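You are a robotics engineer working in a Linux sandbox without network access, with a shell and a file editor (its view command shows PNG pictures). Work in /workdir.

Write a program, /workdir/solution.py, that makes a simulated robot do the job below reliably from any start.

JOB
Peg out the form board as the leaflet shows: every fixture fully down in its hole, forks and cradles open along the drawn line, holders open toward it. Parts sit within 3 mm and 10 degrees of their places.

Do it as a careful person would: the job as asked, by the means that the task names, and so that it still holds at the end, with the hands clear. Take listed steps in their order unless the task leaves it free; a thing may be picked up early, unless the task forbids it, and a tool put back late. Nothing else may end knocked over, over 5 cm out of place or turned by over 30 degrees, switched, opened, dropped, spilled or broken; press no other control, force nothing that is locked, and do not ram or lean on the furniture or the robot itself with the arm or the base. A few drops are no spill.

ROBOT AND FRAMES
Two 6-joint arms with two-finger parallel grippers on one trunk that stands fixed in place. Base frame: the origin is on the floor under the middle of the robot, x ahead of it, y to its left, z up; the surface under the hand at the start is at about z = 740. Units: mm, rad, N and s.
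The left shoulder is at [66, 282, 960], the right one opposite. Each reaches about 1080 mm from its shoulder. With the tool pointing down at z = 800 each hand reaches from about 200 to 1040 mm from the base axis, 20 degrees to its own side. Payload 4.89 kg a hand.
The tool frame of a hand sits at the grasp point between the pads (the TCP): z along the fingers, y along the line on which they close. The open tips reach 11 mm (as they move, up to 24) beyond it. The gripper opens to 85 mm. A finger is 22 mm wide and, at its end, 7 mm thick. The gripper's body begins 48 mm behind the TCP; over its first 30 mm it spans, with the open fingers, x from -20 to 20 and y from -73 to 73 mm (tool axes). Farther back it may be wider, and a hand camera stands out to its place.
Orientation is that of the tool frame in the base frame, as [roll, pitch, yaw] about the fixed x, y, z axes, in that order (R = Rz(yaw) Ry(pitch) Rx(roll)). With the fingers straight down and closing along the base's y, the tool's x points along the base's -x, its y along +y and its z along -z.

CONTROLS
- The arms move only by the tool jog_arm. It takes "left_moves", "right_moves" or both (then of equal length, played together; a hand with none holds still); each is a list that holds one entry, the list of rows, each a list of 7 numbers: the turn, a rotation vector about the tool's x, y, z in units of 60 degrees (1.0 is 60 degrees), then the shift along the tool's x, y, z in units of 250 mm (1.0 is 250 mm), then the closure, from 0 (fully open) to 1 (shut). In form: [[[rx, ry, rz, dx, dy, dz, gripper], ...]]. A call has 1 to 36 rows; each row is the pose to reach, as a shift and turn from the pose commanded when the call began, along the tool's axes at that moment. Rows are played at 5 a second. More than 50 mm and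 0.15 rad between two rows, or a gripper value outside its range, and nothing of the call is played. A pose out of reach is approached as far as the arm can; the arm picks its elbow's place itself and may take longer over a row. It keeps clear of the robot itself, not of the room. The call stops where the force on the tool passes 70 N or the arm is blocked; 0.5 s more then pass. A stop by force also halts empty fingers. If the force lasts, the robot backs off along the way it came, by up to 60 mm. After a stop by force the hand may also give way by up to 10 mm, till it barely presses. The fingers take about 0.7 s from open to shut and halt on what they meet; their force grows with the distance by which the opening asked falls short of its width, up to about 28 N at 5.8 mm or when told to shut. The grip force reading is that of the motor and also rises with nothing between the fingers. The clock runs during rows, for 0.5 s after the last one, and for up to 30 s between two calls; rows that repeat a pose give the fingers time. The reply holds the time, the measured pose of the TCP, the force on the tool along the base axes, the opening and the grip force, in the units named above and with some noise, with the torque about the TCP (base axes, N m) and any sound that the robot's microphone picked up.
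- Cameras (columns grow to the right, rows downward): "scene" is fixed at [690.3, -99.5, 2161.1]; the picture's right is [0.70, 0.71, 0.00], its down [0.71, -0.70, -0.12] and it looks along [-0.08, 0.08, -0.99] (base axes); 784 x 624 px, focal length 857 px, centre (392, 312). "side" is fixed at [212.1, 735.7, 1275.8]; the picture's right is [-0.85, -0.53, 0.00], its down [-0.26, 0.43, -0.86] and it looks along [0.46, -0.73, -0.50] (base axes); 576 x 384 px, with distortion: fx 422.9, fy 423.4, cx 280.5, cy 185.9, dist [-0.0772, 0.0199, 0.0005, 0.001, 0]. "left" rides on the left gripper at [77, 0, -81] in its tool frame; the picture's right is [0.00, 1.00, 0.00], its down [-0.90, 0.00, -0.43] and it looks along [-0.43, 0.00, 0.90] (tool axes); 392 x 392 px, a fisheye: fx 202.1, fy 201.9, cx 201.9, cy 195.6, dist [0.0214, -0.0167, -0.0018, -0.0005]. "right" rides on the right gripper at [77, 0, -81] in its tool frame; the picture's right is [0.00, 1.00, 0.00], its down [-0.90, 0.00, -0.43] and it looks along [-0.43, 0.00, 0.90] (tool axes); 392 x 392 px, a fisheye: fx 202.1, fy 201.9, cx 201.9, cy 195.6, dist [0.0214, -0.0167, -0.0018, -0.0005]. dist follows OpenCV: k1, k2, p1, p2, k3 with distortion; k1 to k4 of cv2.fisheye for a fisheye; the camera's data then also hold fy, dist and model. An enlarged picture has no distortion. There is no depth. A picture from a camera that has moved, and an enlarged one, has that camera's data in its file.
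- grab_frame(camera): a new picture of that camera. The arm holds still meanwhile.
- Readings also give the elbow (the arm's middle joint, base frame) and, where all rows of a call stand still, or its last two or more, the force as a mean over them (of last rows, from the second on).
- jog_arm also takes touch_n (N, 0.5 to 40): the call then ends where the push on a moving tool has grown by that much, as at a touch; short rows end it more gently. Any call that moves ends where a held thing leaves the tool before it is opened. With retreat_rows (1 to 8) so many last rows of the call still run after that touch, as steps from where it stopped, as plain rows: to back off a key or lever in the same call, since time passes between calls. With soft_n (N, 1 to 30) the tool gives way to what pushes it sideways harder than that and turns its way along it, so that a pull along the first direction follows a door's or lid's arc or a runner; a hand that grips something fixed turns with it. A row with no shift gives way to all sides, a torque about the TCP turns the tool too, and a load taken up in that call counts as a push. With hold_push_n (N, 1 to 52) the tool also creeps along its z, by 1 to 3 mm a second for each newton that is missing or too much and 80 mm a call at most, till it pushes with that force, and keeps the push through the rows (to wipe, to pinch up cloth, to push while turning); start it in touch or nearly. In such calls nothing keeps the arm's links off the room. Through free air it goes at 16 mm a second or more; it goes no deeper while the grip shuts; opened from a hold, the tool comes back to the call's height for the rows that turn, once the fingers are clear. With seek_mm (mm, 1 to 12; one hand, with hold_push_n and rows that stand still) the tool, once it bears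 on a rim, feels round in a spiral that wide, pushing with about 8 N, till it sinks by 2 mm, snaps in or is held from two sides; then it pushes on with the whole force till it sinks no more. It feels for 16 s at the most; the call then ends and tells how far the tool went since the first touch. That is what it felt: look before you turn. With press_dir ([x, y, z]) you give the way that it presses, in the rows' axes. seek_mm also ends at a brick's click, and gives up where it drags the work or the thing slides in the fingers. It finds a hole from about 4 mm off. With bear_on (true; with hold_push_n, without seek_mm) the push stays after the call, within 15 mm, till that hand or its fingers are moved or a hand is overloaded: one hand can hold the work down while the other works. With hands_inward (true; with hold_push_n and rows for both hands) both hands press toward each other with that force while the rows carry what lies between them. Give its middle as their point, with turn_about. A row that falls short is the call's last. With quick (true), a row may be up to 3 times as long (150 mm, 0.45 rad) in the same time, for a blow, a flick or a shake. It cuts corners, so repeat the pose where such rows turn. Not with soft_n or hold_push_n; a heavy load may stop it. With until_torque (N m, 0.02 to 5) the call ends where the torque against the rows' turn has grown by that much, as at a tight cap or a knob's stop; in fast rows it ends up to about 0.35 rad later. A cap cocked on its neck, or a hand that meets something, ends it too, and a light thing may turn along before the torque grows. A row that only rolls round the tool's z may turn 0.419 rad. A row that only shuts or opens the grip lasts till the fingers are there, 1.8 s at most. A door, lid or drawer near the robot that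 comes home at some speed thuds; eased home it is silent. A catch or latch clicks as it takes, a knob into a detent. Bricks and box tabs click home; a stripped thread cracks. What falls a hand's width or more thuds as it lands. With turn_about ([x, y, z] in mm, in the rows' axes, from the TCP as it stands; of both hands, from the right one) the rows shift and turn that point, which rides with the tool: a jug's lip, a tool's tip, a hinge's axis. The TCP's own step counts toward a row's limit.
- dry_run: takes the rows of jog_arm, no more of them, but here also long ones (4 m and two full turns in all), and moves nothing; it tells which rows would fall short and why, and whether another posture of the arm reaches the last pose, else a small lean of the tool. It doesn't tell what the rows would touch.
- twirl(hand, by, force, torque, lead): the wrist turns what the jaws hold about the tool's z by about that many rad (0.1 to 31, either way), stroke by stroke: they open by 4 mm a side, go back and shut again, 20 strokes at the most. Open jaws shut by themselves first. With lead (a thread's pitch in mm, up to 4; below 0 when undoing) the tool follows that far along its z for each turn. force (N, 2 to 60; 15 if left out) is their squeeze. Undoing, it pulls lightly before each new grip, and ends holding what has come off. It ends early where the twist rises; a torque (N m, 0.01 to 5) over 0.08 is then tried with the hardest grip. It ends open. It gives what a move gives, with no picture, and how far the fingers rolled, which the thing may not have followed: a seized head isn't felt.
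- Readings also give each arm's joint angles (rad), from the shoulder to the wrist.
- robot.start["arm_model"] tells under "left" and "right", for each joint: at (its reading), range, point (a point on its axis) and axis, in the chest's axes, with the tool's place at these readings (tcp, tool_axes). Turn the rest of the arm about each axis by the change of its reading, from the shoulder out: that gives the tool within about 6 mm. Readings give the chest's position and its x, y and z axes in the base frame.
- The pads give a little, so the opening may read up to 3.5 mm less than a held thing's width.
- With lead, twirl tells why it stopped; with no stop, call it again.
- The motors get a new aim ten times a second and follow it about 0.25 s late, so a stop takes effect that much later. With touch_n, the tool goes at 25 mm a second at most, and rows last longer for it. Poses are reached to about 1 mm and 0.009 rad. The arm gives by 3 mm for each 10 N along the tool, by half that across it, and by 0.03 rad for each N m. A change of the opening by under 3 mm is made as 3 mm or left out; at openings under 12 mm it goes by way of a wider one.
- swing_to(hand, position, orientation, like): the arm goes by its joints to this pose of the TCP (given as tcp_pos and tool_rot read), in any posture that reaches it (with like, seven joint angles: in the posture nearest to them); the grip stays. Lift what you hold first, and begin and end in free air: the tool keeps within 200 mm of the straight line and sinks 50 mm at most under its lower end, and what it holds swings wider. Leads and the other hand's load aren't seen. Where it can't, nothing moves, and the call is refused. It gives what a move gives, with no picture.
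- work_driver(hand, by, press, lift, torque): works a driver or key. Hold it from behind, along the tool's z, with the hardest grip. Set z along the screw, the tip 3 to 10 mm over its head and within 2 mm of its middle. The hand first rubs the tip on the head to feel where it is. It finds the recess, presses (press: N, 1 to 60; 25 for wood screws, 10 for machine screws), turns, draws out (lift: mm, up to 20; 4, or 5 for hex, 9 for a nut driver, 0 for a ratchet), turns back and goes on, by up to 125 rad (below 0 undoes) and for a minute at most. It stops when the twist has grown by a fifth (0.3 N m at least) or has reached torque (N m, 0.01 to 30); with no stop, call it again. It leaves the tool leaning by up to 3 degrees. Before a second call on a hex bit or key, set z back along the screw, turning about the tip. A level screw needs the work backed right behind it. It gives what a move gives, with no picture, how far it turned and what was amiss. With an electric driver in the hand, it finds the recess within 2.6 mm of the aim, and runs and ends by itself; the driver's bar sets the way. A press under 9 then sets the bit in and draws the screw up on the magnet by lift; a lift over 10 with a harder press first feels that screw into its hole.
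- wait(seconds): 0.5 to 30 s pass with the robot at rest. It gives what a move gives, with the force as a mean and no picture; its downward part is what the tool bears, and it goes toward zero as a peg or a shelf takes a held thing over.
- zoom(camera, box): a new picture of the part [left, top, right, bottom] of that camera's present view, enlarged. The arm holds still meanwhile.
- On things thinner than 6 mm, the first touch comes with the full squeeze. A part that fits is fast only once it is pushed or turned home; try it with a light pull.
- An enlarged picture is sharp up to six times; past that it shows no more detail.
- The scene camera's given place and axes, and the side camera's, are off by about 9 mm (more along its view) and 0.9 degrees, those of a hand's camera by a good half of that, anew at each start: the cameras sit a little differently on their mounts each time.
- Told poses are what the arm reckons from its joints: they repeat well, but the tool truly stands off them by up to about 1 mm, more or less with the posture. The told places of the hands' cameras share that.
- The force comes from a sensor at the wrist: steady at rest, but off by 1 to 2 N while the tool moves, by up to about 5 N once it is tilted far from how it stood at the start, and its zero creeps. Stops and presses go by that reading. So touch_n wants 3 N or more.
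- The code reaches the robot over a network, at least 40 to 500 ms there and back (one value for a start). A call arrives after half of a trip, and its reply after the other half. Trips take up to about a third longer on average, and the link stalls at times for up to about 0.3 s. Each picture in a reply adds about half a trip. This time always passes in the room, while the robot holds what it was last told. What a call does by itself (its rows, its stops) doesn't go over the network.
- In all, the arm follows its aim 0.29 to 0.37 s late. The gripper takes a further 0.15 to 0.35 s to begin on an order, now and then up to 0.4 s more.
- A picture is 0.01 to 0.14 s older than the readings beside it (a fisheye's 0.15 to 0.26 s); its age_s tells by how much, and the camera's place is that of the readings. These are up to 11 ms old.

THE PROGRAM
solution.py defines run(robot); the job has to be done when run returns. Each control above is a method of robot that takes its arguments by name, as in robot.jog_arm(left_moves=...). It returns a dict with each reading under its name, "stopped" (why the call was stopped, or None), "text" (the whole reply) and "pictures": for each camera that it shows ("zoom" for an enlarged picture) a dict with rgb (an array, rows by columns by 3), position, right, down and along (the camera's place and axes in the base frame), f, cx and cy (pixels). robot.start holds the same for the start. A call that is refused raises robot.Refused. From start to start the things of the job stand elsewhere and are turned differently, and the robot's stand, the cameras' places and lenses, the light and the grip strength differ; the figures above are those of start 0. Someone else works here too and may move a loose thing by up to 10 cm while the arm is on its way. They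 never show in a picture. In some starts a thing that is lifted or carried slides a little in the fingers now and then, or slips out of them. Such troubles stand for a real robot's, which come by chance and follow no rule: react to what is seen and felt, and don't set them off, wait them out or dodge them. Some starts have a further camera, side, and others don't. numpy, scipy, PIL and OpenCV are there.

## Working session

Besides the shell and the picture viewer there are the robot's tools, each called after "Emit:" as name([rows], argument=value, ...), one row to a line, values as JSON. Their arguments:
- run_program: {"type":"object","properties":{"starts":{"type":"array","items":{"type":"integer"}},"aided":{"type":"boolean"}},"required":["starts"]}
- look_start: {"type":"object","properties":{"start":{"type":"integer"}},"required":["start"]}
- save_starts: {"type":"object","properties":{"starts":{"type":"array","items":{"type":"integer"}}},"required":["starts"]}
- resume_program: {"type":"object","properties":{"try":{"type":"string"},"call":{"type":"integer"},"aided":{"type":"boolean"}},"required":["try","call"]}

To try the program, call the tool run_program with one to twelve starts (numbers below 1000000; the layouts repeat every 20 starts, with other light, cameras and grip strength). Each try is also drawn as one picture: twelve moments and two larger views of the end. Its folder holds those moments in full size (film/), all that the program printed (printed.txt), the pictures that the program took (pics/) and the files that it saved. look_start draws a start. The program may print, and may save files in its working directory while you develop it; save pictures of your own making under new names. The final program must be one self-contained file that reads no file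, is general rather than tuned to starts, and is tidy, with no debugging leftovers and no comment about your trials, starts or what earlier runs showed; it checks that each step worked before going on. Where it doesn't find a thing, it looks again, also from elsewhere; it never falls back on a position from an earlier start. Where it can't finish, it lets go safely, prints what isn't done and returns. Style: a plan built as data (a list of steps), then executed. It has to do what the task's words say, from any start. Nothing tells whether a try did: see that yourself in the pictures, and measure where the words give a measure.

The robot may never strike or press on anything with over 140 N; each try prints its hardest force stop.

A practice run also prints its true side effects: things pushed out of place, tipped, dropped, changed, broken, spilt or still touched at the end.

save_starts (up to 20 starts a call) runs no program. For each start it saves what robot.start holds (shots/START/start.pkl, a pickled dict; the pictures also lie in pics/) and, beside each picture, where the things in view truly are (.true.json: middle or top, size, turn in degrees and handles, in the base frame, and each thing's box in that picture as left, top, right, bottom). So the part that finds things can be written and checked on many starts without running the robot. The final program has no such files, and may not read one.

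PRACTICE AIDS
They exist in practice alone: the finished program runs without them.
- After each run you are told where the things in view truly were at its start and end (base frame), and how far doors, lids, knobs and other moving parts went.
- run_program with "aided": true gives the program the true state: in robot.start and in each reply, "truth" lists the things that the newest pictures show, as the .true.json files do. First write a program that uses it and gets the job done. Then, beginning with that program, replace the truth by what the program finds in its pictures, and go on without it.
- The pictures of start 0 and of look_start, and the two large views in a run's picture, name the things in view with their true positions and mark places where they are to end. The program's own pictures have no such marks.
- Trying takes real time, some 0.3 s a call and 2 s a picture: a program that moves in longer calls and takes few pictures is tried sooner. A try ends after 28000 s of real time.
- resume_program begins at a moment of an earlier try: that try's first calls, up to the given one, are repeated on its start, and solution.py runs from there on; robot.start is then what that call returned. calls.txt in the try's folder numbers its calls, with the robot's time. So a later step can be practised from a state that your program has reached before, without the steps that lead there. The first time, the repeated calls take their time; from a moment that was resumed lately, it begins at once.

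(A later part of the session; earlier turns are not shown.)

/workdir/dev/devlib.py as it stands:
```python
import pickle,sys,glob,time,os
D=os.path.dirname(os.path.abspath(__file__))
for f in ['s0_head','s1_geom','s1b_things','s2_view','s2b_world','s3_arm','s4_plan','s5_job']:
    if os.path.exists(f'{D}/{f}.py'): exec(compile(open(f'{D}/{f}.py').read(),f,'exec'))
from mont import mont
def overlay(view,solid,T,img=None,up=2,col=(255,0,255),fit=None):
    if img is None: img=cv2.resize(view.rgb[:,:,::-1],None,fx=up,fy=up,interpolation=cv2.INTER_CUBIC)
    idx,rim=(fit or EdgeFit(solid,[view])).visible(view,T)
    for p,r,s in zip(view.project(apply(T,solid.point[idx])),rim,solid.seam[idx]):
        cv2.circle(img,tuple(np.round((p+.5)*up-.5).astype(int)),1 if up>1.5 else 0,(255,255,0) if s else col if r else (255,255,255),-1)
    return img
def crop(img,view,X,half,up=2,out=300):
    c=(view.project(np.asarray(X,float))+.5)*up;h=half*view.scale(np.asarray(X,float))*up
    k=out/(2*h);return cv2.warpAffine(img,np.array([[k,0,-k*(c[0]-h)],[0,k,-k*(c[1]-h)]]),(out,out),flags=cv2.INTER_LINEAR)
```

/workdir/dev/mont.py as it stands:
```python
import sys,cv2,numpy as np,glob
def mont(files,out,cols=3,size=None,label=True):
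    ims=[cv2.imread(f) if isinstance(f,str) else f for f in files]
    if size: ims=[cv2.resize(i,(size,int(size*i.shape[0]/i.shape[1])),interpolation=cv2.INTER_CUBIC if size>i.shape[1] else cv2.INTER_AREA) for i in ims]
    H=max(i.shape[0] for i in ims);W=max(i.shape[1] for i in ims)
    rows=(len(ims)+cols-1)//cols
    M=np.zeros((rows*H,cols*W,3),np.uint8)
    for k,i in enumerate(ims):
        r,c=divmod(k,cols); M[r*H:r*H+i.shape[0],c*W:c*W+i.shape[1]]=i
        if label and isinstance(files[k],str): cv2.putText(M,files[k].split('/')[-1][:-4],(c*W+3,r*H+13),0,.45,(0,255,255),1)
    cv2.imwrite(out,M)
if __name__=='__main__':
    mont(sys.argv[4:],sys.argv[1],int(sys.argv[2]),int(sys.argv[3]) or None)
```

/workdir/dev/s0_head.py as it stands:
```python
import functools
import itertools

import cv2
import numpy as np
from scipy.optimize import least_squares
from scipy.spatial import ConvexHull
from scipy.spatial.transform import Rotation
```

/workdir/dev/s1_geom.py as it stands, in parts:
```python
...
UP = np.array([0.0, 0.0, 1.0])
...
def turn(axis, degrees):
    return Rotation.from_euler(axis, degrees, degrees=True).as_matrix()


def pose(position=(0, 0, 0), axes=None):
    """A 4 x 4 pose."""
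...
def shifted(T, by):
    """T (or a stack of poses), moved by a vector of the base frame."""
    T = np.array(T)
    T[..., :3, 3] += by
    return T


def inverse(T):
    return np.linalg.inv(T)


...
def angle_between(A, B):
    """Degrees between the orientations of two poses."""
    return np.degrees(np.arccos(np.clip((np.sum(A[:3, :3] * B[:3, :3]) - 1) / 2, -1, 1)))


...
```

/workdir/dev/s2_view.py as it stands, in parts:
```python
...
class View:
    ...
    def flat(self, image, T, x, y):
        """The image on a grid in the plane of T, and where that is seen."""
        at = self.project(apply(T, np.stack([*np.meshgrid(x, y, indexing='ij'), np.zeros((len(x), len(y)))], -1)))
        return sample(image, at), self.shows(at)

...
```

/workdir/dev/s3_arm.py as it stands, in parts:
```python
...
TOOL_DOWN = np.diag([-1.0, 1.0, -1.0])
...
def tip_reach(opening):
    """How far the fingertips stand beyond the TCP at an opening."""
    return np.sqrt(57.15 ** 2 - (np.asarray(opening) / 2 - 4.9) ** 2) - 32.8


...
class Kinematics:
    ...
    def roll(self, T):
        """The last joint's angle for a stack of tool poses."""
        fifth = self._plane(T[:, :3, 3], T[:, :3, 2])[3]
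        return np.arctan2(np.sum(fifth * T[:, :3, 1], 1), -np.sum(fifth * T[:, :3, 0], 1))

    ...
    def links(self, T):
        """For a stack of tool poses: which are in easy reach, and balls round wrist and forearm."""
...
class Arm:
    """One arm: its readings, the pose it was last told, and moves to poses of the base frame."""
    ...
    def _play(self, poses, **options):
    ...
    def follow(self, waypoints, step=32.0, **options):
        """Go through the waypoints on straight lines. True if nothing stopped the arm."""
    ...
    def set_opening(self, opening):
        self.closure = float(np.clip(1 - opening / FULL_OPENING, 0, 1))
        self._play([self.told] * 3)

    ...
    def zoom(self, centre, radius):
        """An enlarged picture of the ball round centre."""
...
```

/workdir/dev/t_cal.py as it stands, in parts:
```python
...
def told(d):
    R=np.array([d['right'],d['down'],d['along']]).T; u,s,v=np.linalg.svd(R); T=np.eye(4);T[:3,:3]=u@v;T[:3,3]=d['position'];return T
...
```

Emit:
run_program(starts=[0], aided=true)

```text
start 0: the program ran to its end; ended at 93 s after 67 calls; force stops 0; side effects: none; picture: runs/007_start0/film.png
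truly, at the start (base frame, mm): form board middle [655.0, -20.0, 749.0], turned -90.0 degrees; plug holder middle [537.0, 292.0, 761.0], turned -8.0 degrees; plug holder middle [569.0, 401.0, 750.0], turned -167.0 degrees; plug holder middle [683.0, 225.0, 770.0], turned -90.0 degrees; switch holder middle [571.0, 225.0, 770.0], turned -180.0 degrees; switch holder middle [686.0, 386.0, 754.0], turned -1.0 degrees; switch holder middle [739.0, 275.0, 770.0], turned 180.0 degrees; ferrite cradle middle [809.0, 214.0, 753.0], turned 23.0 degrees; ferrite cradle middle [627.0, 225.0, 768.0], turned 0.0 degrees; corner post middle [553.0, -233.0, 766.0], turned 155.0 degrees; corner post middle [498.0, -367.0, 750.0], turned -87.0 degrees; corner post middle [558.0, -414.0, 750.0], turned -87.0 degrees; corner post middle [717.0, -232.0, 766.0], turned -119.0 degrees; routing fork middle [683.0, -365.0, 777.0], turned -90.0 degrees; routing fork middle [739.0, -315.0, 777.0], turned 0.0 degrees; routing fork middle [571.0, -315.0, 777.0], turned -90.0 degrees
truly, at the end (base frame, mm): form board middle [655.0, -20.0, 749.0], turned -90.0 degrees; plug holder middle [537.0, 292.0, 761.0], turned -8.0 degrees; plug holder middle [569.0, 401.0, 750.0], turned -167.0 degrees; plug holder middle [655.0, 138.0, 767.0], turned -90.0 degrees; switch holder middle [571.0, 225.0, 770.0], turned -180.0 degrees; switch holder middle [686.0, 386.0, 754.0], turned -1.0 degrees; switch holder middle [739.0, 275.0, 770.0], turned 180.0 degrees; ferrite cradle middle [809.0, 214.0, 753.0], turned 23.0 degrees; ferrite cradle middle [627.0, 225.0, 768.0], turned 0.0 degrees; corner post middle [553.0, -233.0, 766.0], turned 155.0 degrees; corner post middle [498.0, -367.0, 750.0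], turned -87.0 degrees; corner post middle [558.0, -414.0, 750.0], turned -87.0 degrees; corner post middle [717.0, -232.0, 766.0], turned -119.0 degrees; routing fork middle [683.0, -365.0, 777.0], turned -90.0 degrees; routing fork middle [739.0, -315.0, 777.0], turned 0.0 degrees; routing fork middle [571.0, -315.0, 777.0], turned -90.0 degrees
```

```bash
cd /workdir/dev; cat ../runs/007_start0/log.txt; cat > /tmp/t.py <<'E'
import sys; sys.path.insert(0,'/workdir/dev')
from devlib import *
D=pickle.load(open('/workdir/runs/007_start0/pics.pkl','rb'))
mont([p['rgb'][:,:,::-1].copy() for p in D['pics']],'/tmp/a.png',5,300)
E
python3 /tmp/t.py
```

```text
go t 3.2 p [ 429.6 -519.8 1020.3] err [-0.4  0.2  0.3] F [0.5 0.3 0.2] w 85.3 g 0.0 stop None
go t 9.0 p [587.7  92.3 797.3] err [-0.3  0.3 -0.7] F [-0.5  0.2  0.2] w 0.0 g 22.7 stop None
touch closed t 10.8 p [588.2  92.5 781.9] err [0.2 0.5 8.9] F [-0.1  0.3  0.7] w 0.0 g 17.8 stop stopped in row 2 (left hand): the force on the tool changed by as much as was asked; the commanded pose now lies on the row's line, as far along as the tool got
time: 10.8
left_tcp_pos: [588.2, 92.5, 781.9]
left_tool_rot: [-3.141, 0.0, 3.142]
left_wrist_force: [-0.1, 0.3, 0.7]
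left_ft_torque: [-0.05, -0.09, -0.01]
left_gripper_width: 0.0
left_grip_force: 17.8
left_joint angles: [0.339, 0.599, 0.0, 1.792, 2.391, 1.571, 0.339]
left_elbow: [284.0, 334.0, 1311.0]
right_tcp_pos: [429.7, -519.7, 1020.3]
right_tool_rot: [3.141, -0.002, -3.138]
right_wrist_force: [0.4, 0.2, 0.0]
right_ft_torque: [-0.02, 0.05, 0.0]
right_gripper_width: 85.3
right_grip_force: 0.1
right_joint angles: [-0.62, -0.283, 0.0, 2.126, 1.841, 1.573, -0.623]
right_elbow: [-32.1, -346.0, 1368.0]
left joints allow a turn about the tool's z of: [3.316, -2.618]
chest position: [-0.1, 0.0, 960.0]
chest axes: [[1.0, 0.0, 0.0], [0.0, 1.0, 0.0], [0.0, 0.0, 1.0]]
stopped in row 2 (left hand): the force on the tool changed by as much as was asked; the commanded pose now lies on the row's line, as far along as the tool got
wait t 11.9 p [588.2  92.5 781.9] err None F [0.1 0.1 0.4] w 0.0 g 18.5 stop None
go t 13.3 p [587.9  92.4 797.6] err [-0.1  0.4 -0.4] F [-0.3  0.1 -0.7] w 0.0 g 22.7 stop None
touch 34 t 17.1 p [587.5  91.7 781.3] err [-0.5 -0.3  8.3] F [-0.4  0.2  1.5] w 34.0 g 0.0 stop stopped in row 2 (left hand): the force on the tool changed by as much as was asked; the commanded pose now lies on the row's line, as far along as the tool got
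go t 18.9 p [587.3  92.  857.5] err [-0.7  0.  -0.5] F [-0.5 -0.2 -0.4] w 34.0 g 0.1 stop None
go t 23.4 p [684.  225.2 841.6] err [1.  0.2 0.6] F [-0.8 -0.6 -0.2] w 36.8 g 0.0 stop None
go t 25.2 p [682.7 224.8 790.9] err [-0.3 -0.2 -0.1] F [-0.3 -0.1 -0.4] w 36.8 g 0.1 stop None
closed t 27.0 p [682.7 224.7 790.9] err None F [-0.5  0.   0. ] w 22.1 g 27.6 stop None
lift6 t 28.7 p [682.3 224.7 797. ] err [-0.7 -0.3  0. ] F [-0.4  0.1 -1.3] w 22.1 g 27.1 stop None
lift t 30.3 p [683.9 224.8 851. ] err [ 0.9 -0.2  0. ] F [-0.8  0.1 -1.3] w 22.1 g 28.4 stop None
go t 32.3 p [654.5 137.9 847.8] err [-0.5  0.4 -0.2] F [-0.1  0.7 -0.4] w 22.1 g 28.0 stop None
hover (0, 0) 0 t 33.9 p [654.7 137.7 808. ] err [-0.3  0.2  0. ] F [-0.5  0.5 -0.4] w 22.1 g 28.2 stop None
 down t 36.4 p [654.9 137.1 788. ] err [-0.1 -0.4  3. ] F [-2.8  0.5  6.1] w 22.1 g 27.7 stop None
 wait t 37.5 p [654.9 137.1 788. ] err None F [-3.   0.5  6.3] w 22.1 g 27.8 stop None
    [0.01, -0.06, 0.01] [-3.141, 0.0, 3.142]
 up t 39.0 p [655.4 137.6 810.1] err [0.4 0.1 0.1] F [-0.4  0.4 -0.6] w 22.1 g 27.3 stop None
hover (1, 0) 0 t 40.4 p [656.  137.  808.1] err [ 0.  -0.5  0.1] F [-0.8  0.5 -0.3] w 22.1 g 27.8 stop None
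 down t 42.3 p [655.1 137.1 787.9] err [-0.9 -0.4  2.9] F [-1.3  0.3  0.8] w 22.1 g 27.6 stop stopped in row 3 (left hand): the force on the tool changed by as much as was asked; the commanded pose now lies on the row's line, as far along as the tool got
 wait t 43.4 p [655.1 137.1 787.9] err None F [-0.6  0.1  0.3] w 22.1 g 27.7 stop None
    [0.02, -0.06, 0.0] [3.141, -0.005, -3.141]
 up t 45.0 p [655.1 137.  813.2] err [ 0.  -0.1  0.3] F [-0.2  0.5 -0.8] w 22.1 g 27.9 stop None
hover (2, 0) 0 t 46.4 p [657.2 138.  807.7] err [ 0.2  0.5 -0.3] F [-0.8  0.5  0. ] w 22.1 g 27.6 stop None
 down t 47.8 p [657.4 137.7 800. ] err [ 0.4  0.2 15. ] F [-0.3  0.   1.8] w 22.1 g 27.5 stop stopped in row 1 (left hand): the force on the tool changed by as much as was asked; the commanded pose now lies on the row's line, as far along as the tool got
 wait t 48.9 p [657.4 137.8 800. ] err None F [-0.4  0.   0.8] w 22.1 g 27.6 stop None
    [0.0, -0.1, 0.0] [3.141, -0.005, -3.141]
 up t 50.5 p [657.4 137.7 824.7] err [ 0.   0.  -0.3] F [ 0.2  0.4 -0.8] w 22.1 g 27.5 stop None
hover (3, 0) 0 t 51.9 p [657.8 137.5 808.3] err [-0.2  0.   0.3] F [0.  0.3 0.1] w 22.1 g 27.8 stop None
 down t 53.4 p [657.9 137.5 800.1] err [-0.1  0.  15.1] F [0.4 0.2 1.6] w 22.1 g 28.0 stop stopped in row 1 (left hand): the force on the tool changed by as much as was asked; the commanded pose now lies on the row's line, as far along as the tool got
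 wait t 54.5 p [657.8 137.5 800.1] err None F [-0.2  0.2  0.7] w 22.1 g 28.1 stop None
    [-0.02, -0.03, 0.01] [-3.136, 0.004, 3.142]
 up t 56.1 p [658.2 137.2 825.1] err [ 0.3 -0.3  0. ] F [-0.7  0.6 -0.7] w 22.1 g 27.9 stop None
hover (0, 1.5) 0 t 57.5 p [654.3 138.8 807.7] err [-0.7 -0.2 -0.3] F [-0.8  0.2  0.2] w 22.1 g 27.9 stop None
 down t 58.9 p [655.1 139.1 800. ] err [ 0.1  0.1 15. ] F [ 0.3 -0.1  1.3] w 22.1 g 27.9 stop stopped in row 1 (left hand): the force on the tool changed by as much as was asked; the commanded pose now lies on the row's line, as far along as the tool got
 wait t 60.0 p [655.  139.1 800. ] err None F [-0.3  0.1  0.4] w 22.1 g 27.8 stop None
    [0.01, -0.04, 0.01] [3.141, 0.002, -3.141]
 up t 61.5 p [655.1 139.3 825. ] err [0.  0.2 0. ] F [-0.6  0.4 -1.4] w 22.1 g 28.0 stop None
hover (0, -2.5) 0 t 62.9 p [654.7 134.4 807.9] err [-0.3 -0.6 -0.1] F [-0.2  0.7  0.1] w 22.1 g 27.5 stop None
 down t 64.3 p [654.9 134.8 800.1] err [-0.1 -0.2 15.1] F [-0.4  0.8  1.1] w 22.1 g 27.8 stop stopped in row 1 (left hand): the force on the tool changed by as much as was asked; the commanded pose now lies on the row's line, as far along as the tool got
 wait t 65.5 p [654.7 134.8 800.1] err None F [-0.5  0.8  0.1] w 22.1 g 27.4 stop None
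    [-0.1, -0.08, 0.01] [3.137, -0.002, -3.142]
 up t 67.1 p [655.  134.7 825.1] err [ 0.1 -0.1  0. ] F [-0.4  0.5 -1. ] w 22.1 g 27.9 stop None
hover (0, 0) 6 t 68.7 p [654.2 137.9 808. ] err [-0.8  0.4  0. ] F [ 0.3 -0.2  0.3] w 22.1 g 27.7 stop None
 down t 70.6 p [654.8 137.4 787.9] err [-0.2 -0.1  2.9] F [-1.3  0.2  0.6] w 22.1 g 27.5 stop stopped in row 3 (left hand): the force on the tool changed by as much as was asked; the commanded pose now lies on the row's line, as far along as the tool got
 wait t 71.7 p [654.8 137.4 787.9] err None F [-0.4  0.3  0.2] w 22.1 g 27.6 stop None
    [0.0, -0.04, -0.03] [-3.142, -0.002, -3.042]
 up t 73.3 p [654.6 137.4 812.7] err [-0.2  0.  -0.2] F [-0.3  0.2 -1. ] w 22.1 g 28.0 stop None
hover (0, 0) 14 t 75.0 p [655.  137.3 807.6] err [ 0.  -0.2 -0.4] F [-0.4  0.4  0. ] w 22.1 g 27.0 stop None
 down t 76.5 p [654.8 137.4 798.3] err [-0.2 -0.1 13.3] F [-0.8  0.4  1.3] w 22.1 g 27.6 stop stopped in row 1 (left hand): the force on the tool changed by as much as was asked; the commanded pose now lies on the row's line, as far along as the tool got
 wait t 77.7 p [654.8 137.4 798.3] err None F [-0.6  0.5  0.8] w 22.1 g 27.7 stop None
    [-0.09, -0.02, 0.02] [3.141, -0.002, -2.902]
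 up t 79.2 p [655.  137.7 822.6] err [ 0.2  0.3 -0.7] F [-0.4  0.3 -0.8] w 22.1 g 27.8 stop None
hover seek t 81.0 p [658.1 139.6 806.4] err [0.1 0.1 0.4] F [-0.3  0.6 -0.1] w 22.1 g 28.2 stop None
 down t 82.4 p [658.4 139.5 799.9] err [ 0.4  0.  14.9] F [0.  0.5 0.7] w 22.1 g 27.5 stop stopped in row 1 (left hand): the force on the tool changed by as much as was asked; the commanded pose now lies on the row's line, as far along as the tool got
seek t 89.6 p [654.5 137.8 788. ] err None F [-0.1  0.   1.5] w 22.1 g 27.8 stop stopped in row 3 (left hand): it sank and bears again, or is held from two sides; the commanded pose is now the measured one
time: 89.6
left_tcp_pos: [654.5, 137.8, 788.0]
left_tool_rot: [-3.138, -0.002, -3.135]
left_wrist_force: [-0.1, 0.0, 1.5]
left_mean force: [-0.92, 0.49, 7.35]
left_ft_torque: [-0.03, -0.06, 0.0]
left_gripper_width: 22.1
left_grip_force: 27.8
left_joint angles: [0.236, 0.653, 0.0, 1.67, 2.321, 1.566, 0.244]
left_elbow: [309.1, 353.3, 1298.1]
right_tcp_pos: [429.6, -519.7, 1020.4]
right_tool_rot: [3.141, -0.002, -3.138]
right_wrist_force: [0.1, 0.2, 0.2]
right_mean force: [-0.08, 0.17, -0.1]
right_ft_torque: [-0.04, 0.0, 0.02]
right_gripper_width: 85.3
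right_grip_force: 0.0
right_joint angles: [-0.62, -0.283, 0.0, 2.126, 1.841, 1.573, -0.623]
right_elbow: [-32.0, -346.1, 1368.0]
left joints allow a turn about the tool's z of: [3.316, -2.793]
the left tool went since the first touch: [-3.8, -1.5, -11.9]
chest position: [-0.1, 0.0, 960.0]
chest axes: [[1.0, 0.0, 0.0], [0.0, 1.0, 0.0], [0.0, 0.0, 1.0]]
stopped in row 3 (left hand): it sank and bears again, or is held from two sides; the commanded pose is now the measured one
open t 91.6 p [654.5 137.8 788. ] err None F [-0.6  0.4 -0.1] w 34.0 g 0.1 stop None
 up t 93.2 p [654.4 137.7 848.1] err [-0.1 -0.1  0.1] F [-0.6  0.1 -0.3] w 34.0 g 0.1 stop None
```

View /tmp/a.png

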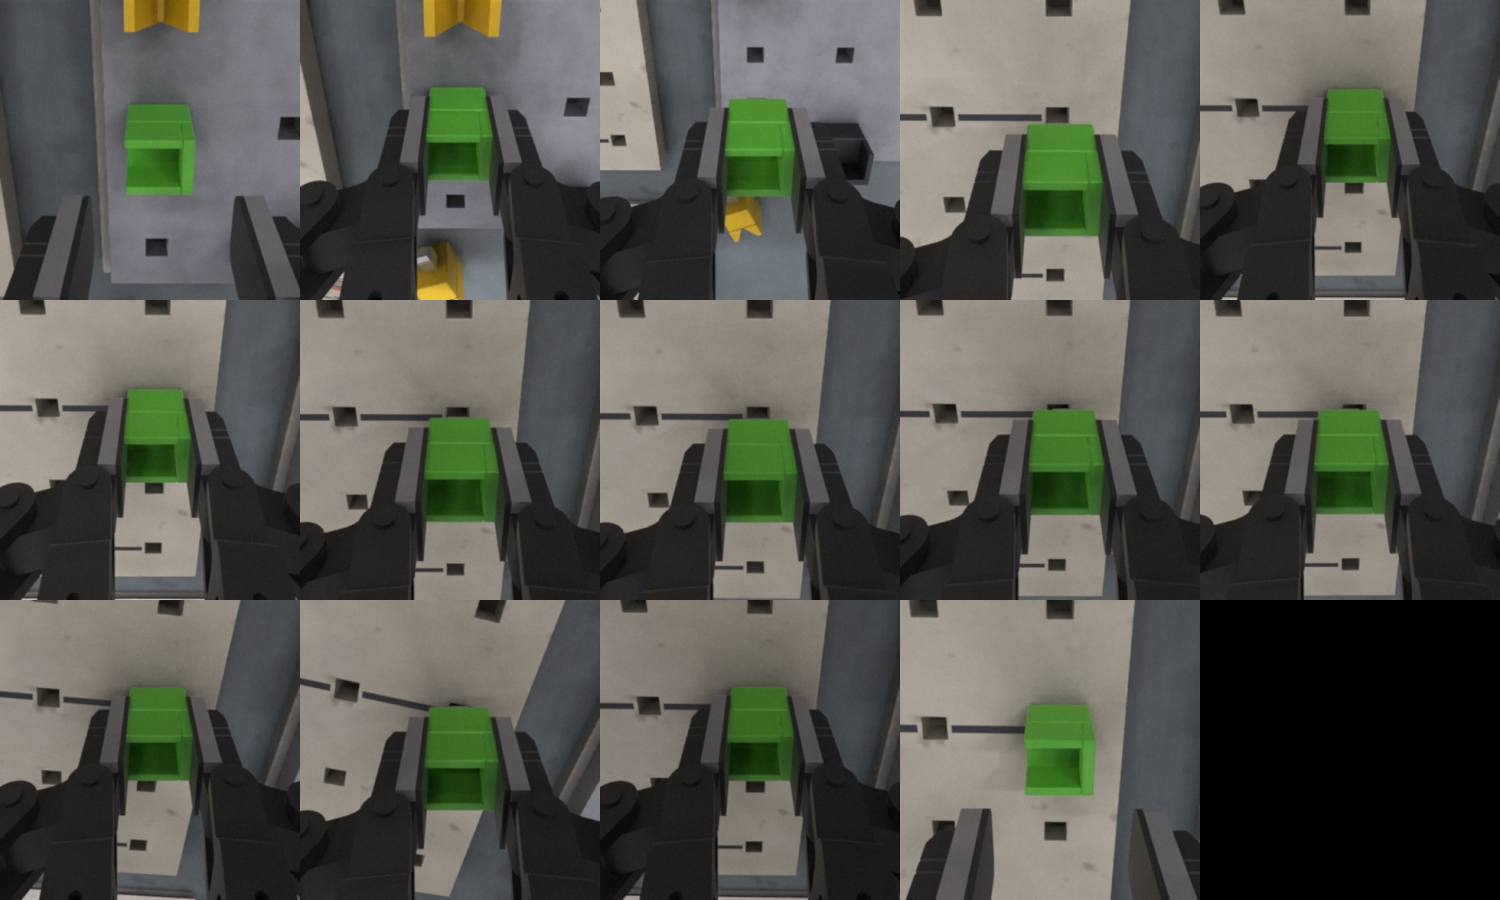

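```bash
cd /workdir/dev; cat > x_man2.py <<'E'
import pickle
def picture_axes(picture):
    u, _, v = np.linalg.svd(np.array([picture['right'], picture['down'], picture['along']], float).T)
    return u @ v
PICS=[]
TAG=['']
class View:
    def __init__(s,picture,camera,tool=None,opening=None):
        PICS.append(dict(picture,tool=tool,opening=opening,tag=TAG[0]))
LOG=open('log.txt','w')
def log(*a): print(*a,file=LOG,flush=True)
def run(robot):
    c=np.array([655,-20,758.])
    arms=[Arm(robot,'left'),Arm(robot,'right')]
    def rep(a,tag,T=None):
        log(tag,'t',a.reply['time'],'p',a.pose[:3,3].round(1),'err',None if T is None else ((a.pose[:3,3]-T[:3,3]).round(1),angle_between(a.pose,T).round(1)),'F',a.force,'w',a.opening,'stop',(a.reply['stopped'] or '')[:75])
    def go(a,T,tag='go',**o):
        ok=a.follow([T],**o); rep(a,tag,T)
    def pic(a,tag,X): TAG[0]=tag; a.zoom(X,50)
    park=lambda a:pose((430,520*a.side,1020),TOOL_DOWN)
    hole=lambda r,k:c+[(r-2)*45,(k-3.5)*45,0]
    def ly(az,roll): return turn('z',az)@turn('y',90)@turn('z',roll)
    def grasp(az,phi,tip,w):
        # camera side points along az in the part frame; phi>0: camera side lower
        R=turn('z',az+180)@TOOL_DOWN@turn('y',-phi)
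        return pose(np.array(tip)-R[:,2]*tip_reach(w),R)
    def pick(a,P,G,w,tag):
        a.set_opening(w+12); T=P@G; log(tag,'tool',T[:3,2].round(2),T[:3,0].round(2),a.kinematics.links(T[None])[0],a.kinematics.roll(T[None]))
        go(a,shifted(a.told,(0,0,max(0,900-a.told[2,3]))))
        go(a,shifted(T,(0,0,90))); go(a,shifted(T,(0,0,35))); pic(a,tag+' pre',P[:3,3]); go(a,T,touch_n=6); a.set_opening(0); rep(a,'closed'); pic(a,tag+' closed',P[:3,3])
        go(a,shifted(T,(0,0,100))); pic(a,tag+' lifted',(a.pose@inverse(G))[:3,3])
    def put(a,Q,G,tag):
        T=Q@G; log(tag,'tool',T[:3,2].round(2),T[:3,0].round(2),a.kinematics.links(T[None])[0],a.kinematics.roll(T[None]))
        go(a,shifted(T,(0,0,90))); go(a,shifted(T,(0,0,20))); pic(a,tag+' hover',Q[:3,3]+[0,0,20])
        go(a,shifted(T,(0,0,-3)),' down',touch_n=5); pic(a,tag+' down',Q[:3,3]+[0,0,20])
        return T
    def leave(a,w,Q):
        a.told=a.pose; a.set_opening(w+12); go(a,shifted(a.told,(0,0,70))); pic(a,'after',Q[:3,3]+[0,0,20])
    go(arms[1],park(arms[1]))
    a=arms[0]
    R=ly(103,90); P=pose(np.array([569,401,750])-R@[0,0,9],R)
    up=R.T@UP; az=np.degrees(np.arctan2(up[1],up[0]))
    G=grasp(az,35,[0,0,12]+up*1.5,22)
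    pick(a,P,G,22,'green')
    Q=pose(hole(0,7)+[3,0,0],turn('z',-90))
    T=put(a,Q,G,'green')
    a._play([a.told]*3,hold_push_n=10,seek_mm=5,press_dir=(a.told[:3,:3].T@-UP).tolist()); rep(a,'seek',T); pic(a,'seek',Q[:3,3]+[0,0,20])
    leave(a,22,Q)
    go(a,shifted(a.told,(0,0,80)));go(a,park(a))
    a=arms[1]
    # standing post, cap grasp and twist search
    P=pose((553,-233,752)); G=grasp(180,0,[0,0,24],18)
    pick(a,P,G,18,'cap')
    Q=pose(hole(0,2),turn('z',-30)); T=put(a,Q,G,'cap')
    log(a.told[:3,3])
    rows=[pose(a.told[:3,3],turn('z',k*4)@a.told[:3,:3]) for k in range(1,24)]
    a._play(rows,hold_push_n=4,press_dir=[0,0,1],until_torque=0.08); rep(a,'twist',T); log(a.reply['text'].split('\n')[-1],a.reply['right_ft_torque']); pic(a,'twist',Q[:3,3]+[0,0,20])
    leave(a,18,Q)
    # lying post
    R=ly(183,0); P=pose(np.array([498,-367,749.7])-R@[0,0,14.5],R)
    up=R.T@UP; az=np.degrees(np.arctan2(up[1],up[0]))
    G=grasp(az,35,[0,0,10.5]+up*1.5,14)
    pick(a,P,G,20,'lying')
    Q=pose(hole(4,2),turn('z',180-20)); T=put(a,Q,G,'lying')
    if a.pose[2,3]>T[2,3]+4:
        W=pose(hole(4,2)); rows=[W@pose(axes=turn('z',k*2))@inverse(W)@a.told for k in range(1,24)]
        a._play(rows,hold_push_n=4,press_dir=(a.told[:3,:3].T@-UP).tolist(),until_torque=0.15); rep(a,'twist',T); pic(a,'twist',Q[:3,3]+[0,0,20])
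    leave(a,20,Q)
    pickle.dump(dict(pics=PICS,truth=robot.start['truth']),open('pics.pkl','wb'))
E
cat s0_head.py s1_geom.py s3_arm.py x_man2.py > ../solution.py
python3 - <<'E'
from devlib import *
def grasp(az,phi,tip,w):
    R=turn('z',az+180)@TOOL_DOWN@turn('y',-phi)
    return pose(np.array(tip)-R[:,2]*tip_reach(w),R)
print(grasp(0,35,[0,0,12],22).round(2))
E
```

```text
[[ 0.82 -0.   -0.57 13.78]
 [-0.   -1.    0.   -0.  ]
 [-0.57  0.   -0.82 31.68]
 [ 0.    0.    0.    1.  ]]
```

Emit:
run_program(starts=[0])

```text
start 0: the program crashed; ended at 169 s after 88 calls; force stops 0; side effects: none; picture: runs/008_start0/film.png
truly, at the start (base frame, mm): form board middle [655.0, -20.0, 749.0], turned -90.0 degrees; plug holder middle [537.0, 292.0, 761.0], turned -8.0 degrees; plug holder middle [569.0, 401.0, 750.0], turned -167.0 degrees; plug holder middle [683.0, 225.0, 770.0], turned -90.0 degrees; switch holder middle [571.0, 225.0, 770.0], turned -180.0 degrees; switch holder middle [686.0, 386.0, 754.0], turned -1.0 degrees; switch holder middle [739.0, 275.0, 770.0], turned 180.0 degrees; ferrite cradle middle [809.0, 214.0, 753.0], turned 23.0 degrees; ferrite cradle middle [627.0, 225.0, 768.0], turned 0.0 degrees; corner post middle [553.0, -233.0, 766.0], turned 155.0 degrees; corner post middle [498.0, -367.0, 750.0], turned -87.0 degrees; corner post middle [558.0, -414.0, 750.0], turned -87.0 degrees; corner post middle [717.0, -232.0, 766.0], turned -119.0 degrees; routing fork middle [683.0, -365.0, 777.0], turned -90.0 degrees; routing fork middle [739.0, -315.0, 777.0], turned 0.0 degrees; routing fork middle [571.0, -315.0, 777.0], turned -90.0 degrees
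truly, at the end (base frame, mm): form board middle [655.0, -20.0, 749.0], turned -90.0 degrees; plug holder middle [537.0, 292.0, 761.0], turned -8.0 degrees; plug holder middle [553.0, 373.0, 750.0], turned 59.0 degrees; plug holder middle [683.0, 225.0, 770.0], turned -90.0 degrees; switch holder middle [571.0, 225.0, 770.0], turned -180.0 degrees; switch holder middle [686.0, 386.0, 754.0], turned -1.0 degrees; switch holder middle [739.0, 275.0, 770.0], turned 180.0 degrees; ferrite cradle middle [809.0, 214.0, 753.0], turned 23.0 degrees; ferrite cradle middle [627.0, 225.0, 768.0], turned 0.0 degrees; corner post middle [565.0, -88.0, 773.0], turned -180.0 degrees; corner post middle [498.0, -367.0, 750.0], turned -87.0 degrees; corner post middle [558.0, -414.0, 750.0], turned -87.0 degrees; corner post middle [717.0, -232.0, 766.0], turned -119.0 degrees; routing fork middle [683.0, -365.0, 777.0], turned -90.0 degrees; routing fork middle [739.0, -315.0, 777.0], turned 0.0 degrees; routing fork middle [571.0, -315.0, 777.0], turned -90.0 degrees
Traceback (most recent call last):
  File "solution.py", line 445, in run
    pickle.dump(dict(pics=PICS,truth=robot.start['truth']),open('pics.pkl','wb'))
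                                     ~~~~~~~~~~~^^^^^^^^^
KeyError: 'truth'
```

```bash
cd /workdir/dev; R=$(ls -d ../runs/*/ | tail -1); cat $R/log.txt; cat > /tmp/m.py <<'E'
import sys; sys.path.insert(0,'/workdir/dev')
from devlib import *
D=pickle.load(open(sys.argv[1]+'/pics.pkl','rb'))
ims=[]
for p in D['pics']:
    i=p['rgb'][:,:,::-1].copy();cv2.putText(i,p['tag'],(3,18),0,.6,(0,255,255),2);ims.append(i)
mont(ims,'/tmp/a.png',7,260)
E
python3 /tmp/m.py $R
```

```text
go t 3.2 p [ 429.4 -519.8 1019.8] err (array([-0.6,  0.2, -0.2]), np.float64(0.1)) F [0.5 0.1 0.1] w 85.3 stop 
green tool [ 0.18 -0.8  -0.57] [ 0.13 -0.56  0.82] [ True] [-0.87279292]
go t 6.8 p [ 708.9  315.  1021.6] err (array([0., 0., 0.]), np.float64(0.0)) F [0.2 0.  0. ] w 33.6 stop 
go t 12.2 p [564.1 423.2 855.4] err (array([0.2, 0.1, 0.1]), np.float64(0.3)) F [-1.2 -2.   0.7] w 33.6 stop 
go t 13.8 p [562.9 423.1 799.9] err (array([-1. ,  0. , -0.4]), np.float64(0.3)) F [-1.5 -2.1  0.7] w 33.6 stop 
go t 16.6 p [564.4 422.9 765.2] err (array([ 0.5, -0.2, -0.1]), np.float64(0.3)) F [-1.3 -2.3  0.9] w 33.6 stop 
closed t 18.4 p [564.3 423.  765.2] err None F [-1.3 -2.4  1.2] w 22.1 stop 
go t 20.6 p [564.5 423.1 865.3] err (array([0.6, 0. , 0. ]), np.float64(0.3)) F [-1.5 -2.1 -0.9] w 22.1 stop 
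green tool [-0.57  0.   -0.82] [ 0.82  0.   -0.57] [False] [2.96377254]
go t 22.5 p [566.2 397.5 866.7] err (array([-17.1, 260. , -13. ]), np.float64(130.6)) F [-1.5 -1.3  0.7] w 0.0 stop stopped in row 6 (left hand): the held thing left the tool; the commanded p
go t 35.7 p [583.8 137.7 809.2] err (array([ 0.5,  0.2, -0.5]), np.float64(0.3)) F [-0.3  0.2  0.3] w 0.0 stop 
 down t 38.0 p [583.  137.1 787.5] err (array([-0.3, -0.4,  0.8]), np.float64(0.3)) F [-0.4 -0.1  1.4] w 0.0 stop 
seek t 55.7 p [583.2 128.4 784. ] err (array([-0.1, -9.1, -5.7]), np.float64(0.5)) F [ 4.9 -0.7  8.9] w 0.0 stop 
go t 63.4 p [581.5 129.8 850.3] err (array([-1.7,  1.4, -3.7]), np.float64(0.7)) F [-0.4  0.   0.4] w 34.0 stop 
go t 65.4 p [582.  129.1 930.9] err (array([ 0.5, -0.7,  0.6]), np.float64(0.6)) F [-0.1  0.1  0.5] w 34.0 stop 
go t 77.3 p [ 430.9  519.9 1021.7] err (array([ 0.9, -0.1,  1.7]), np.float64(0.6)) F [-0.4  0.2 -0.6] w 34.0 stop 
cap tool [ 0.  0. -1.] [-1.  0.  0.] [ True] [0.10559282]
go t 80.9 p [ 429.5 -519.8 1019.8] err (array([0.1, 0. , 0. ]), np.float64(0.1)) F [ 0.5  0.1 -0.3] w 29.6 stop 
go t 84.3 p [ 553.  -232.7  890.1] err (array([ 0. ,  0.3, -0.1]), np.float64(0.1)) F [ 0.2 -0.3  0. ] w 29.6 stop 
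go t 86.0 p [ 553.3 -232.8  835.5] err (array([0.3, 0.2, 0.3]), np.float64(0.1)) F [-0.1 -0.1  0.1] w 29.6 stop 
go t 88.7 p [ 552.8 -232.9  800.5] err (array([-0.2,  0.1,  0.3]), np.float64(0.1)) F [0.  0.3 0.4] w 29.6 stop 
closed t 90.5 p [ 552.8 -232.9  800.6] err None F [-0.3  0.2  0.4] w 18.5 stop 
go t 92.7 p [ 552.5 -232.7  900.1] err (array([-0.5,  0.3, -0.1]), np.float64(0.1)) F [ 0.2  0.2 -0.1] w 18.5 stop 
cap tool [ 0.  0. -1.] [-0.87  0.5   0.  ] [ True] [0.88235191]
go t 95.9 p [565.1 -88.1 896.4] err (array([ 0.1, -0.6,  0.2]), np.float64(0.4)) F [-0.1 -0.4  0.1] w 18.5 stop 
go t 97.7 p [564.8 -87.4 826.5] err (array([-0.2,  0.1,  0.3]), np.float64(0.2)) F [ 0.1  0.1 -0.2] w 18.5 stop 
 down t 99.3 p [565.4 -87.7 817.6] err (array([ 0.4, -0.2, 14.4]), np.float64(0.3)) F [ 0.7 -0.3  1.2] w 18.5 stop stopped in row 1 (right hand): the force on the tool changed by as much as 
[565.4 -87.7 817.6]
twist t 103.7 p [565.3 -88.  813.4] err (array([ 0.3, -0.5,  7.2]), np.float64(63.3)) F [0.3 0.  0.7] w 18.5 stop stopped in row 18 (right hand): the torque grew by the amount asked; the co
stopped in row 18 (right hand): the torque grew by the amount asked; the commanded pose is now the measured one [0.06, -0.08, -0.03]
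go t 107.6 p [564.9 -87.9 883.5] err (array([-0.4,  0.1,  0.1]), np.float64(0.0)) F [ 0.  -0.1 -0.2] w 30.4 stop 
lying tool [ 0.82  0.04 -0.57] [0.57 0.03 0.82] [False] [2.84061621]
go t 110.5 p [564.7 -88.3 900.1] err (array([-0.2, -0.4,  0.1]), np.float64(0.0)) F [ 0.2  0.2 -0.5] w 30.4 stop 
go t 124.2 p [ 488.7 -346.8  858.7] err (array([ 6.6, 21. ,  3.6]), np.float64(17.4)) F [ 4.2 -1.5  0.2] w 30.4 stop 
go t 128.5 p [ 488.7 -346.8  858.7] err (array([ 6.6, 21. , 58.6]), np.float64(17.4)) F [ 4.  -1.4  0.4] w 30.4 stop 
go t 129.7 p [ 488.7 -346.8  858.7] err (array([ 6.6, 21. , 93.6]), np.float64(17.4)) F [ 4.  -1.3  0.3] w 30.4 stop 
closed t 131.7 p [ 488.7 -346.8  858.7] err None F [ 4.  -1.4  0.4] w 0.0 stop 
go t 137.3 p [ 491.5 -322.4  955.2] err (array([ 9.4, 45.4, 90.1]), np.float64(17.4)) F [ 4.2 -2.   0.5] w 0.0 stop 
lying tool [-0.54  0.2  -0.82] [ 0.77 -0.28 -0.57] [ True] [-2.70255324]
go t 159.8 p [760.2 -93.9 877.9] err (array([ 0.7, -1.1, -0.5]), np.float64(0.2)) F [-2.3  0.9 -1. ] w 0.0 stop 
go t 161.6 p [759.8 -92.5 809.3] err (array([0.3, 0.3, 0.9]), np.float64(0.6)) F [-3.2  1.   0. ] w 0.0 stop 
 down t 163.2 p [759.7 -92.4 801.5] err (array([ 0.2,  0.4, 16.1]), np.float64(0.4)) F [-2.5  0.8 -1. ] w 0.0 stop stopped in row 1 (right hand): the force on the tool changed by as much as 
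twist t 164.9 p [759.4 -91.  796.7] err (array([-0.1,  1.8,  8.3]), np.float64(5.0)) F [-2.1  0.8 -1.5] w 0.0 stop stopped in row 5 (right hand): the torque grew by the amount asked; the com
go t 168.7 p [760.1 -91.4 867.3] err (array([ 0.7, -0.4,  0.6]), np.float64(0.2)) F [-2.2  0.5 -1.1] w 31.9 stop Traceback (most recent call last):
  File "/tmp/m.py", line 3, in <module>
    D=pickle.load(open(sys.argv[1]+'/pics.pkl','rb'))
                  ~~~~^^^^^^^^^^^^^^^^^^^^^^^^^^^^^^
FileNotFoundError: [Errno 2] No such file or directory: '../runs/008_start0//pics.pkl'
```

```bash
cd /workdir/dev; ls ../runs/008_start0/pics | head -50 | tr '\n' ' '; python3 mont.py /tmp/a.png 7 260 ../runs/008_start0/pics/*zoom*.png; sed -n 8,18p ../runs/008_start0/calls.txt | cut -c1-250
```

```text
000_left.json 000_left.png 000_right.json 000_right.png 000_scene.json 000_scene.png 000_side.json 000_side.png 008_zoom.json 008_zoom.png 012_zoom.json 012_zoom.png 014_zoom.json 014_zoom.png 021_zoom.json 021_zoom.png 023_zoom.json 023_zoom.png 026_zoom.json 026_zoom.png 033_zoom.json 033_zoom.png 047_zoom.json 047_zoom.png 051_zoom.json 051_zoom.png 053_zoom.json 053_zoom.png 057_zoom.json 057_zoom.png 059_zoom.json 059_zoom.png 062_zoom.json 062_zoom.png 065_zoom.json 065_zoom.png 080_zoom.json 080_zoom.png 084_zoom.json 084_zoom.png 090_zoom.json 090_zoom.png 101_zoom.json 101_zoom.png 103_zoom.json 103_zoom.png 105_zoom.json 105_zoom.png 109_zoom.json 109_zoom.png 8 18.4 s jog_arm
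9 18.5 s zoom
10 20.6 s jog_arm
11 20.7 s zoom
12 22.5 s jog_arm
13 28.5 s jog_arm
14 34.5 s jog_arm
15 35.7 s jog_arm
16 35.8 s zoom
17 38.0 s jog_arm
18 38.1 s zoom
```

View /tmp/a.png

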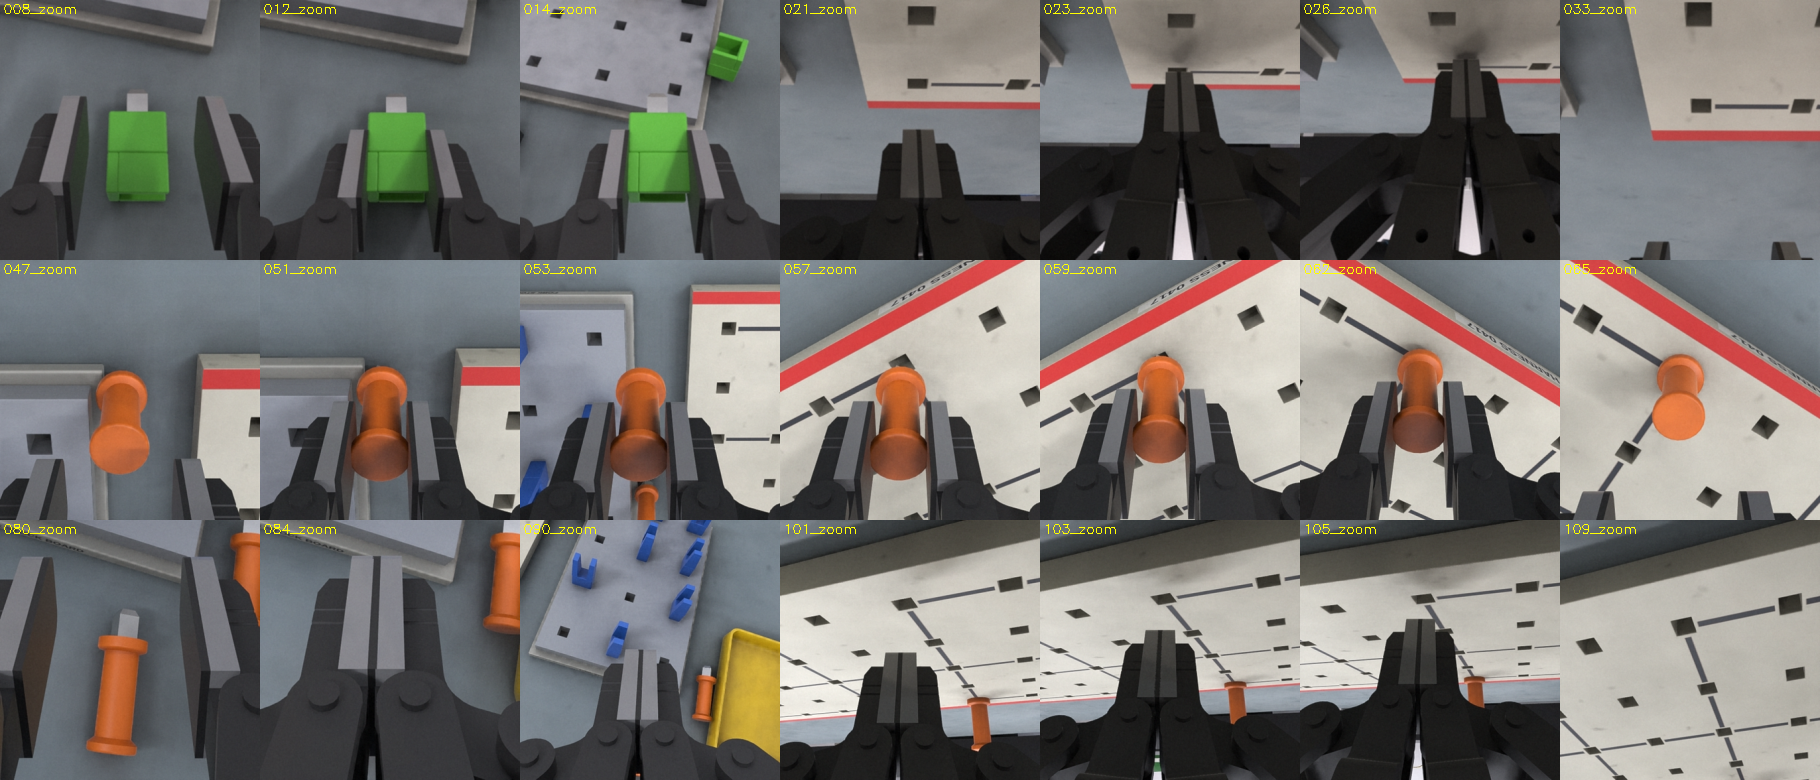

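```bash
cd /workdir/dev; cat > /tmp/t.py <<'E'
import sys; sys.path.insert(0,'/workdir/dev')
from devlib import *
ims=[]
for s in range(20):
    S=pickle.load(open(f'/workdir/shots/{s}/start.pkl','rb'))
    p=S['pictures']['scene']
    v=View(p,pose(p['position'],picture_axes(p)))
    im,_=v.flat(v.rgb,pose((0,0,750)),np.arange(1150,330,-3.),np.arange(650,-750,-3.))
    ims.append(im[:,:,::-1].copy())
    print(s,np.round(p['position']),S['left_tcp_pos'],S['right_tcp_pos'],S['chest position'])
mont(ims,'/tmp/a.png',4)
E
python3 /tmp/t.py
```

```text
0 [ 690. -100. 2161.] [708.9, 315.0, 1021.6] [561.1, -238.9, 1000.4] [-0.1, 0.0, 960.0]
1 [ 730.  -39. 1796.] [605.7, 258.0, 1025.2] [609.8, -286.1, 1079.0] [-0.2, -0.0, 959.9]
2 [ 607.  288. 1803.] [533.8, 170.8, 1038.3] [608.6, -255.5, 999.9] [0.1, -0.1, 959.9]
3 [ 801.   57. 2117.] [543.0, 138.2, 1061.1] [488.2, -275.6, 1082.4] [0.1, -0.0, 959.9]
4 [ 218.   -7. 1747.] [560.3, 286.3, 1082.0] [612.7, -166.6, 1046.8] [0.0, -0.2, 960.0]
5 [ 829.  126. 1812.] [580.7, 394.9, 998.8] [542.9, -141.0, 1051.8] [-0.1, 0.0, 959.8]
6 [ 748.  411. 1748.] [561.6, 296.7, 1068.9] [677.6, -220.3, 986.8] [0.0, -0.0, 960.0]
7 [ 330.  -36. 1772.] [658.8, 314.1, 1021.5] [686.1, -214.0, 1027.0] [-0.0, -0.1, 960.0]
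8 [ 944.  189. 1731.] [563.7, 218.4, 1011.1] [509.6, -233.4, 1087.9] [0.1, -0.0, 959.9]
9 [ 689.  321. 1780.] [623.7, 310.3, 1027.3] [605.8, -161.1, 1056.8] [-0.0, 0.1, 960.1]
10 [ 590.  -18. 1841.] [539.7, 149.3, 1076.3] [636.8, -318.5, 1086.8] [-0.1, 0.1, 960.1]
11 [ 755.  291. 1740.] [537.9, 156.3, 1016.9] [627.3, -314.3, 990.3] [0.1, 0.0, 959.9]
12 [ 388.  163. 1795.] [621.7, 259.9, 1047.0] [635.0, -286.0, 981.5] [-0.1, 0.0, 960.0]
13 [ 243. -151. 1768.] [532.9, 174.1, 1086.4] [615.2, -253.3, 1064.8] [0.0, -0.0, 959.9]
14 [ 302.  -80. 1784.] [567.9, 230.9, 981.3] [653.7, -261.5, 1040.7] [0.1, -0.0, 959.9]
15 [ 708.   32. 1787.] [598.1, 238.6, 1065.7] [644.6, -362.2, 1090.6] [-0.0, -0.0, 959.9]
16 [ 798.  209. 1811.] [601.4, 273.9, 1057.4] [658.8, -212.0, 1017.2] [-0.0, 0.1, 960.0]
17 [ 686.  134. 1801.] [521.6, 204.8, 1086.2] [594.9, -235.8, 1033.2] [-0.0, 0.1, 960.1]
18 [ 277.   11. 1764.] [549.4, 239.5, 1034.6] [676.1, -283.6, 993.8] [0.0, -0.0, 959.9]
19 [ 221.  -27. 1770.] [527.8, 188.6, 1083.0] [543.0, -337.1, 1021.2] [-0.0, -0.0, 960.1]
```

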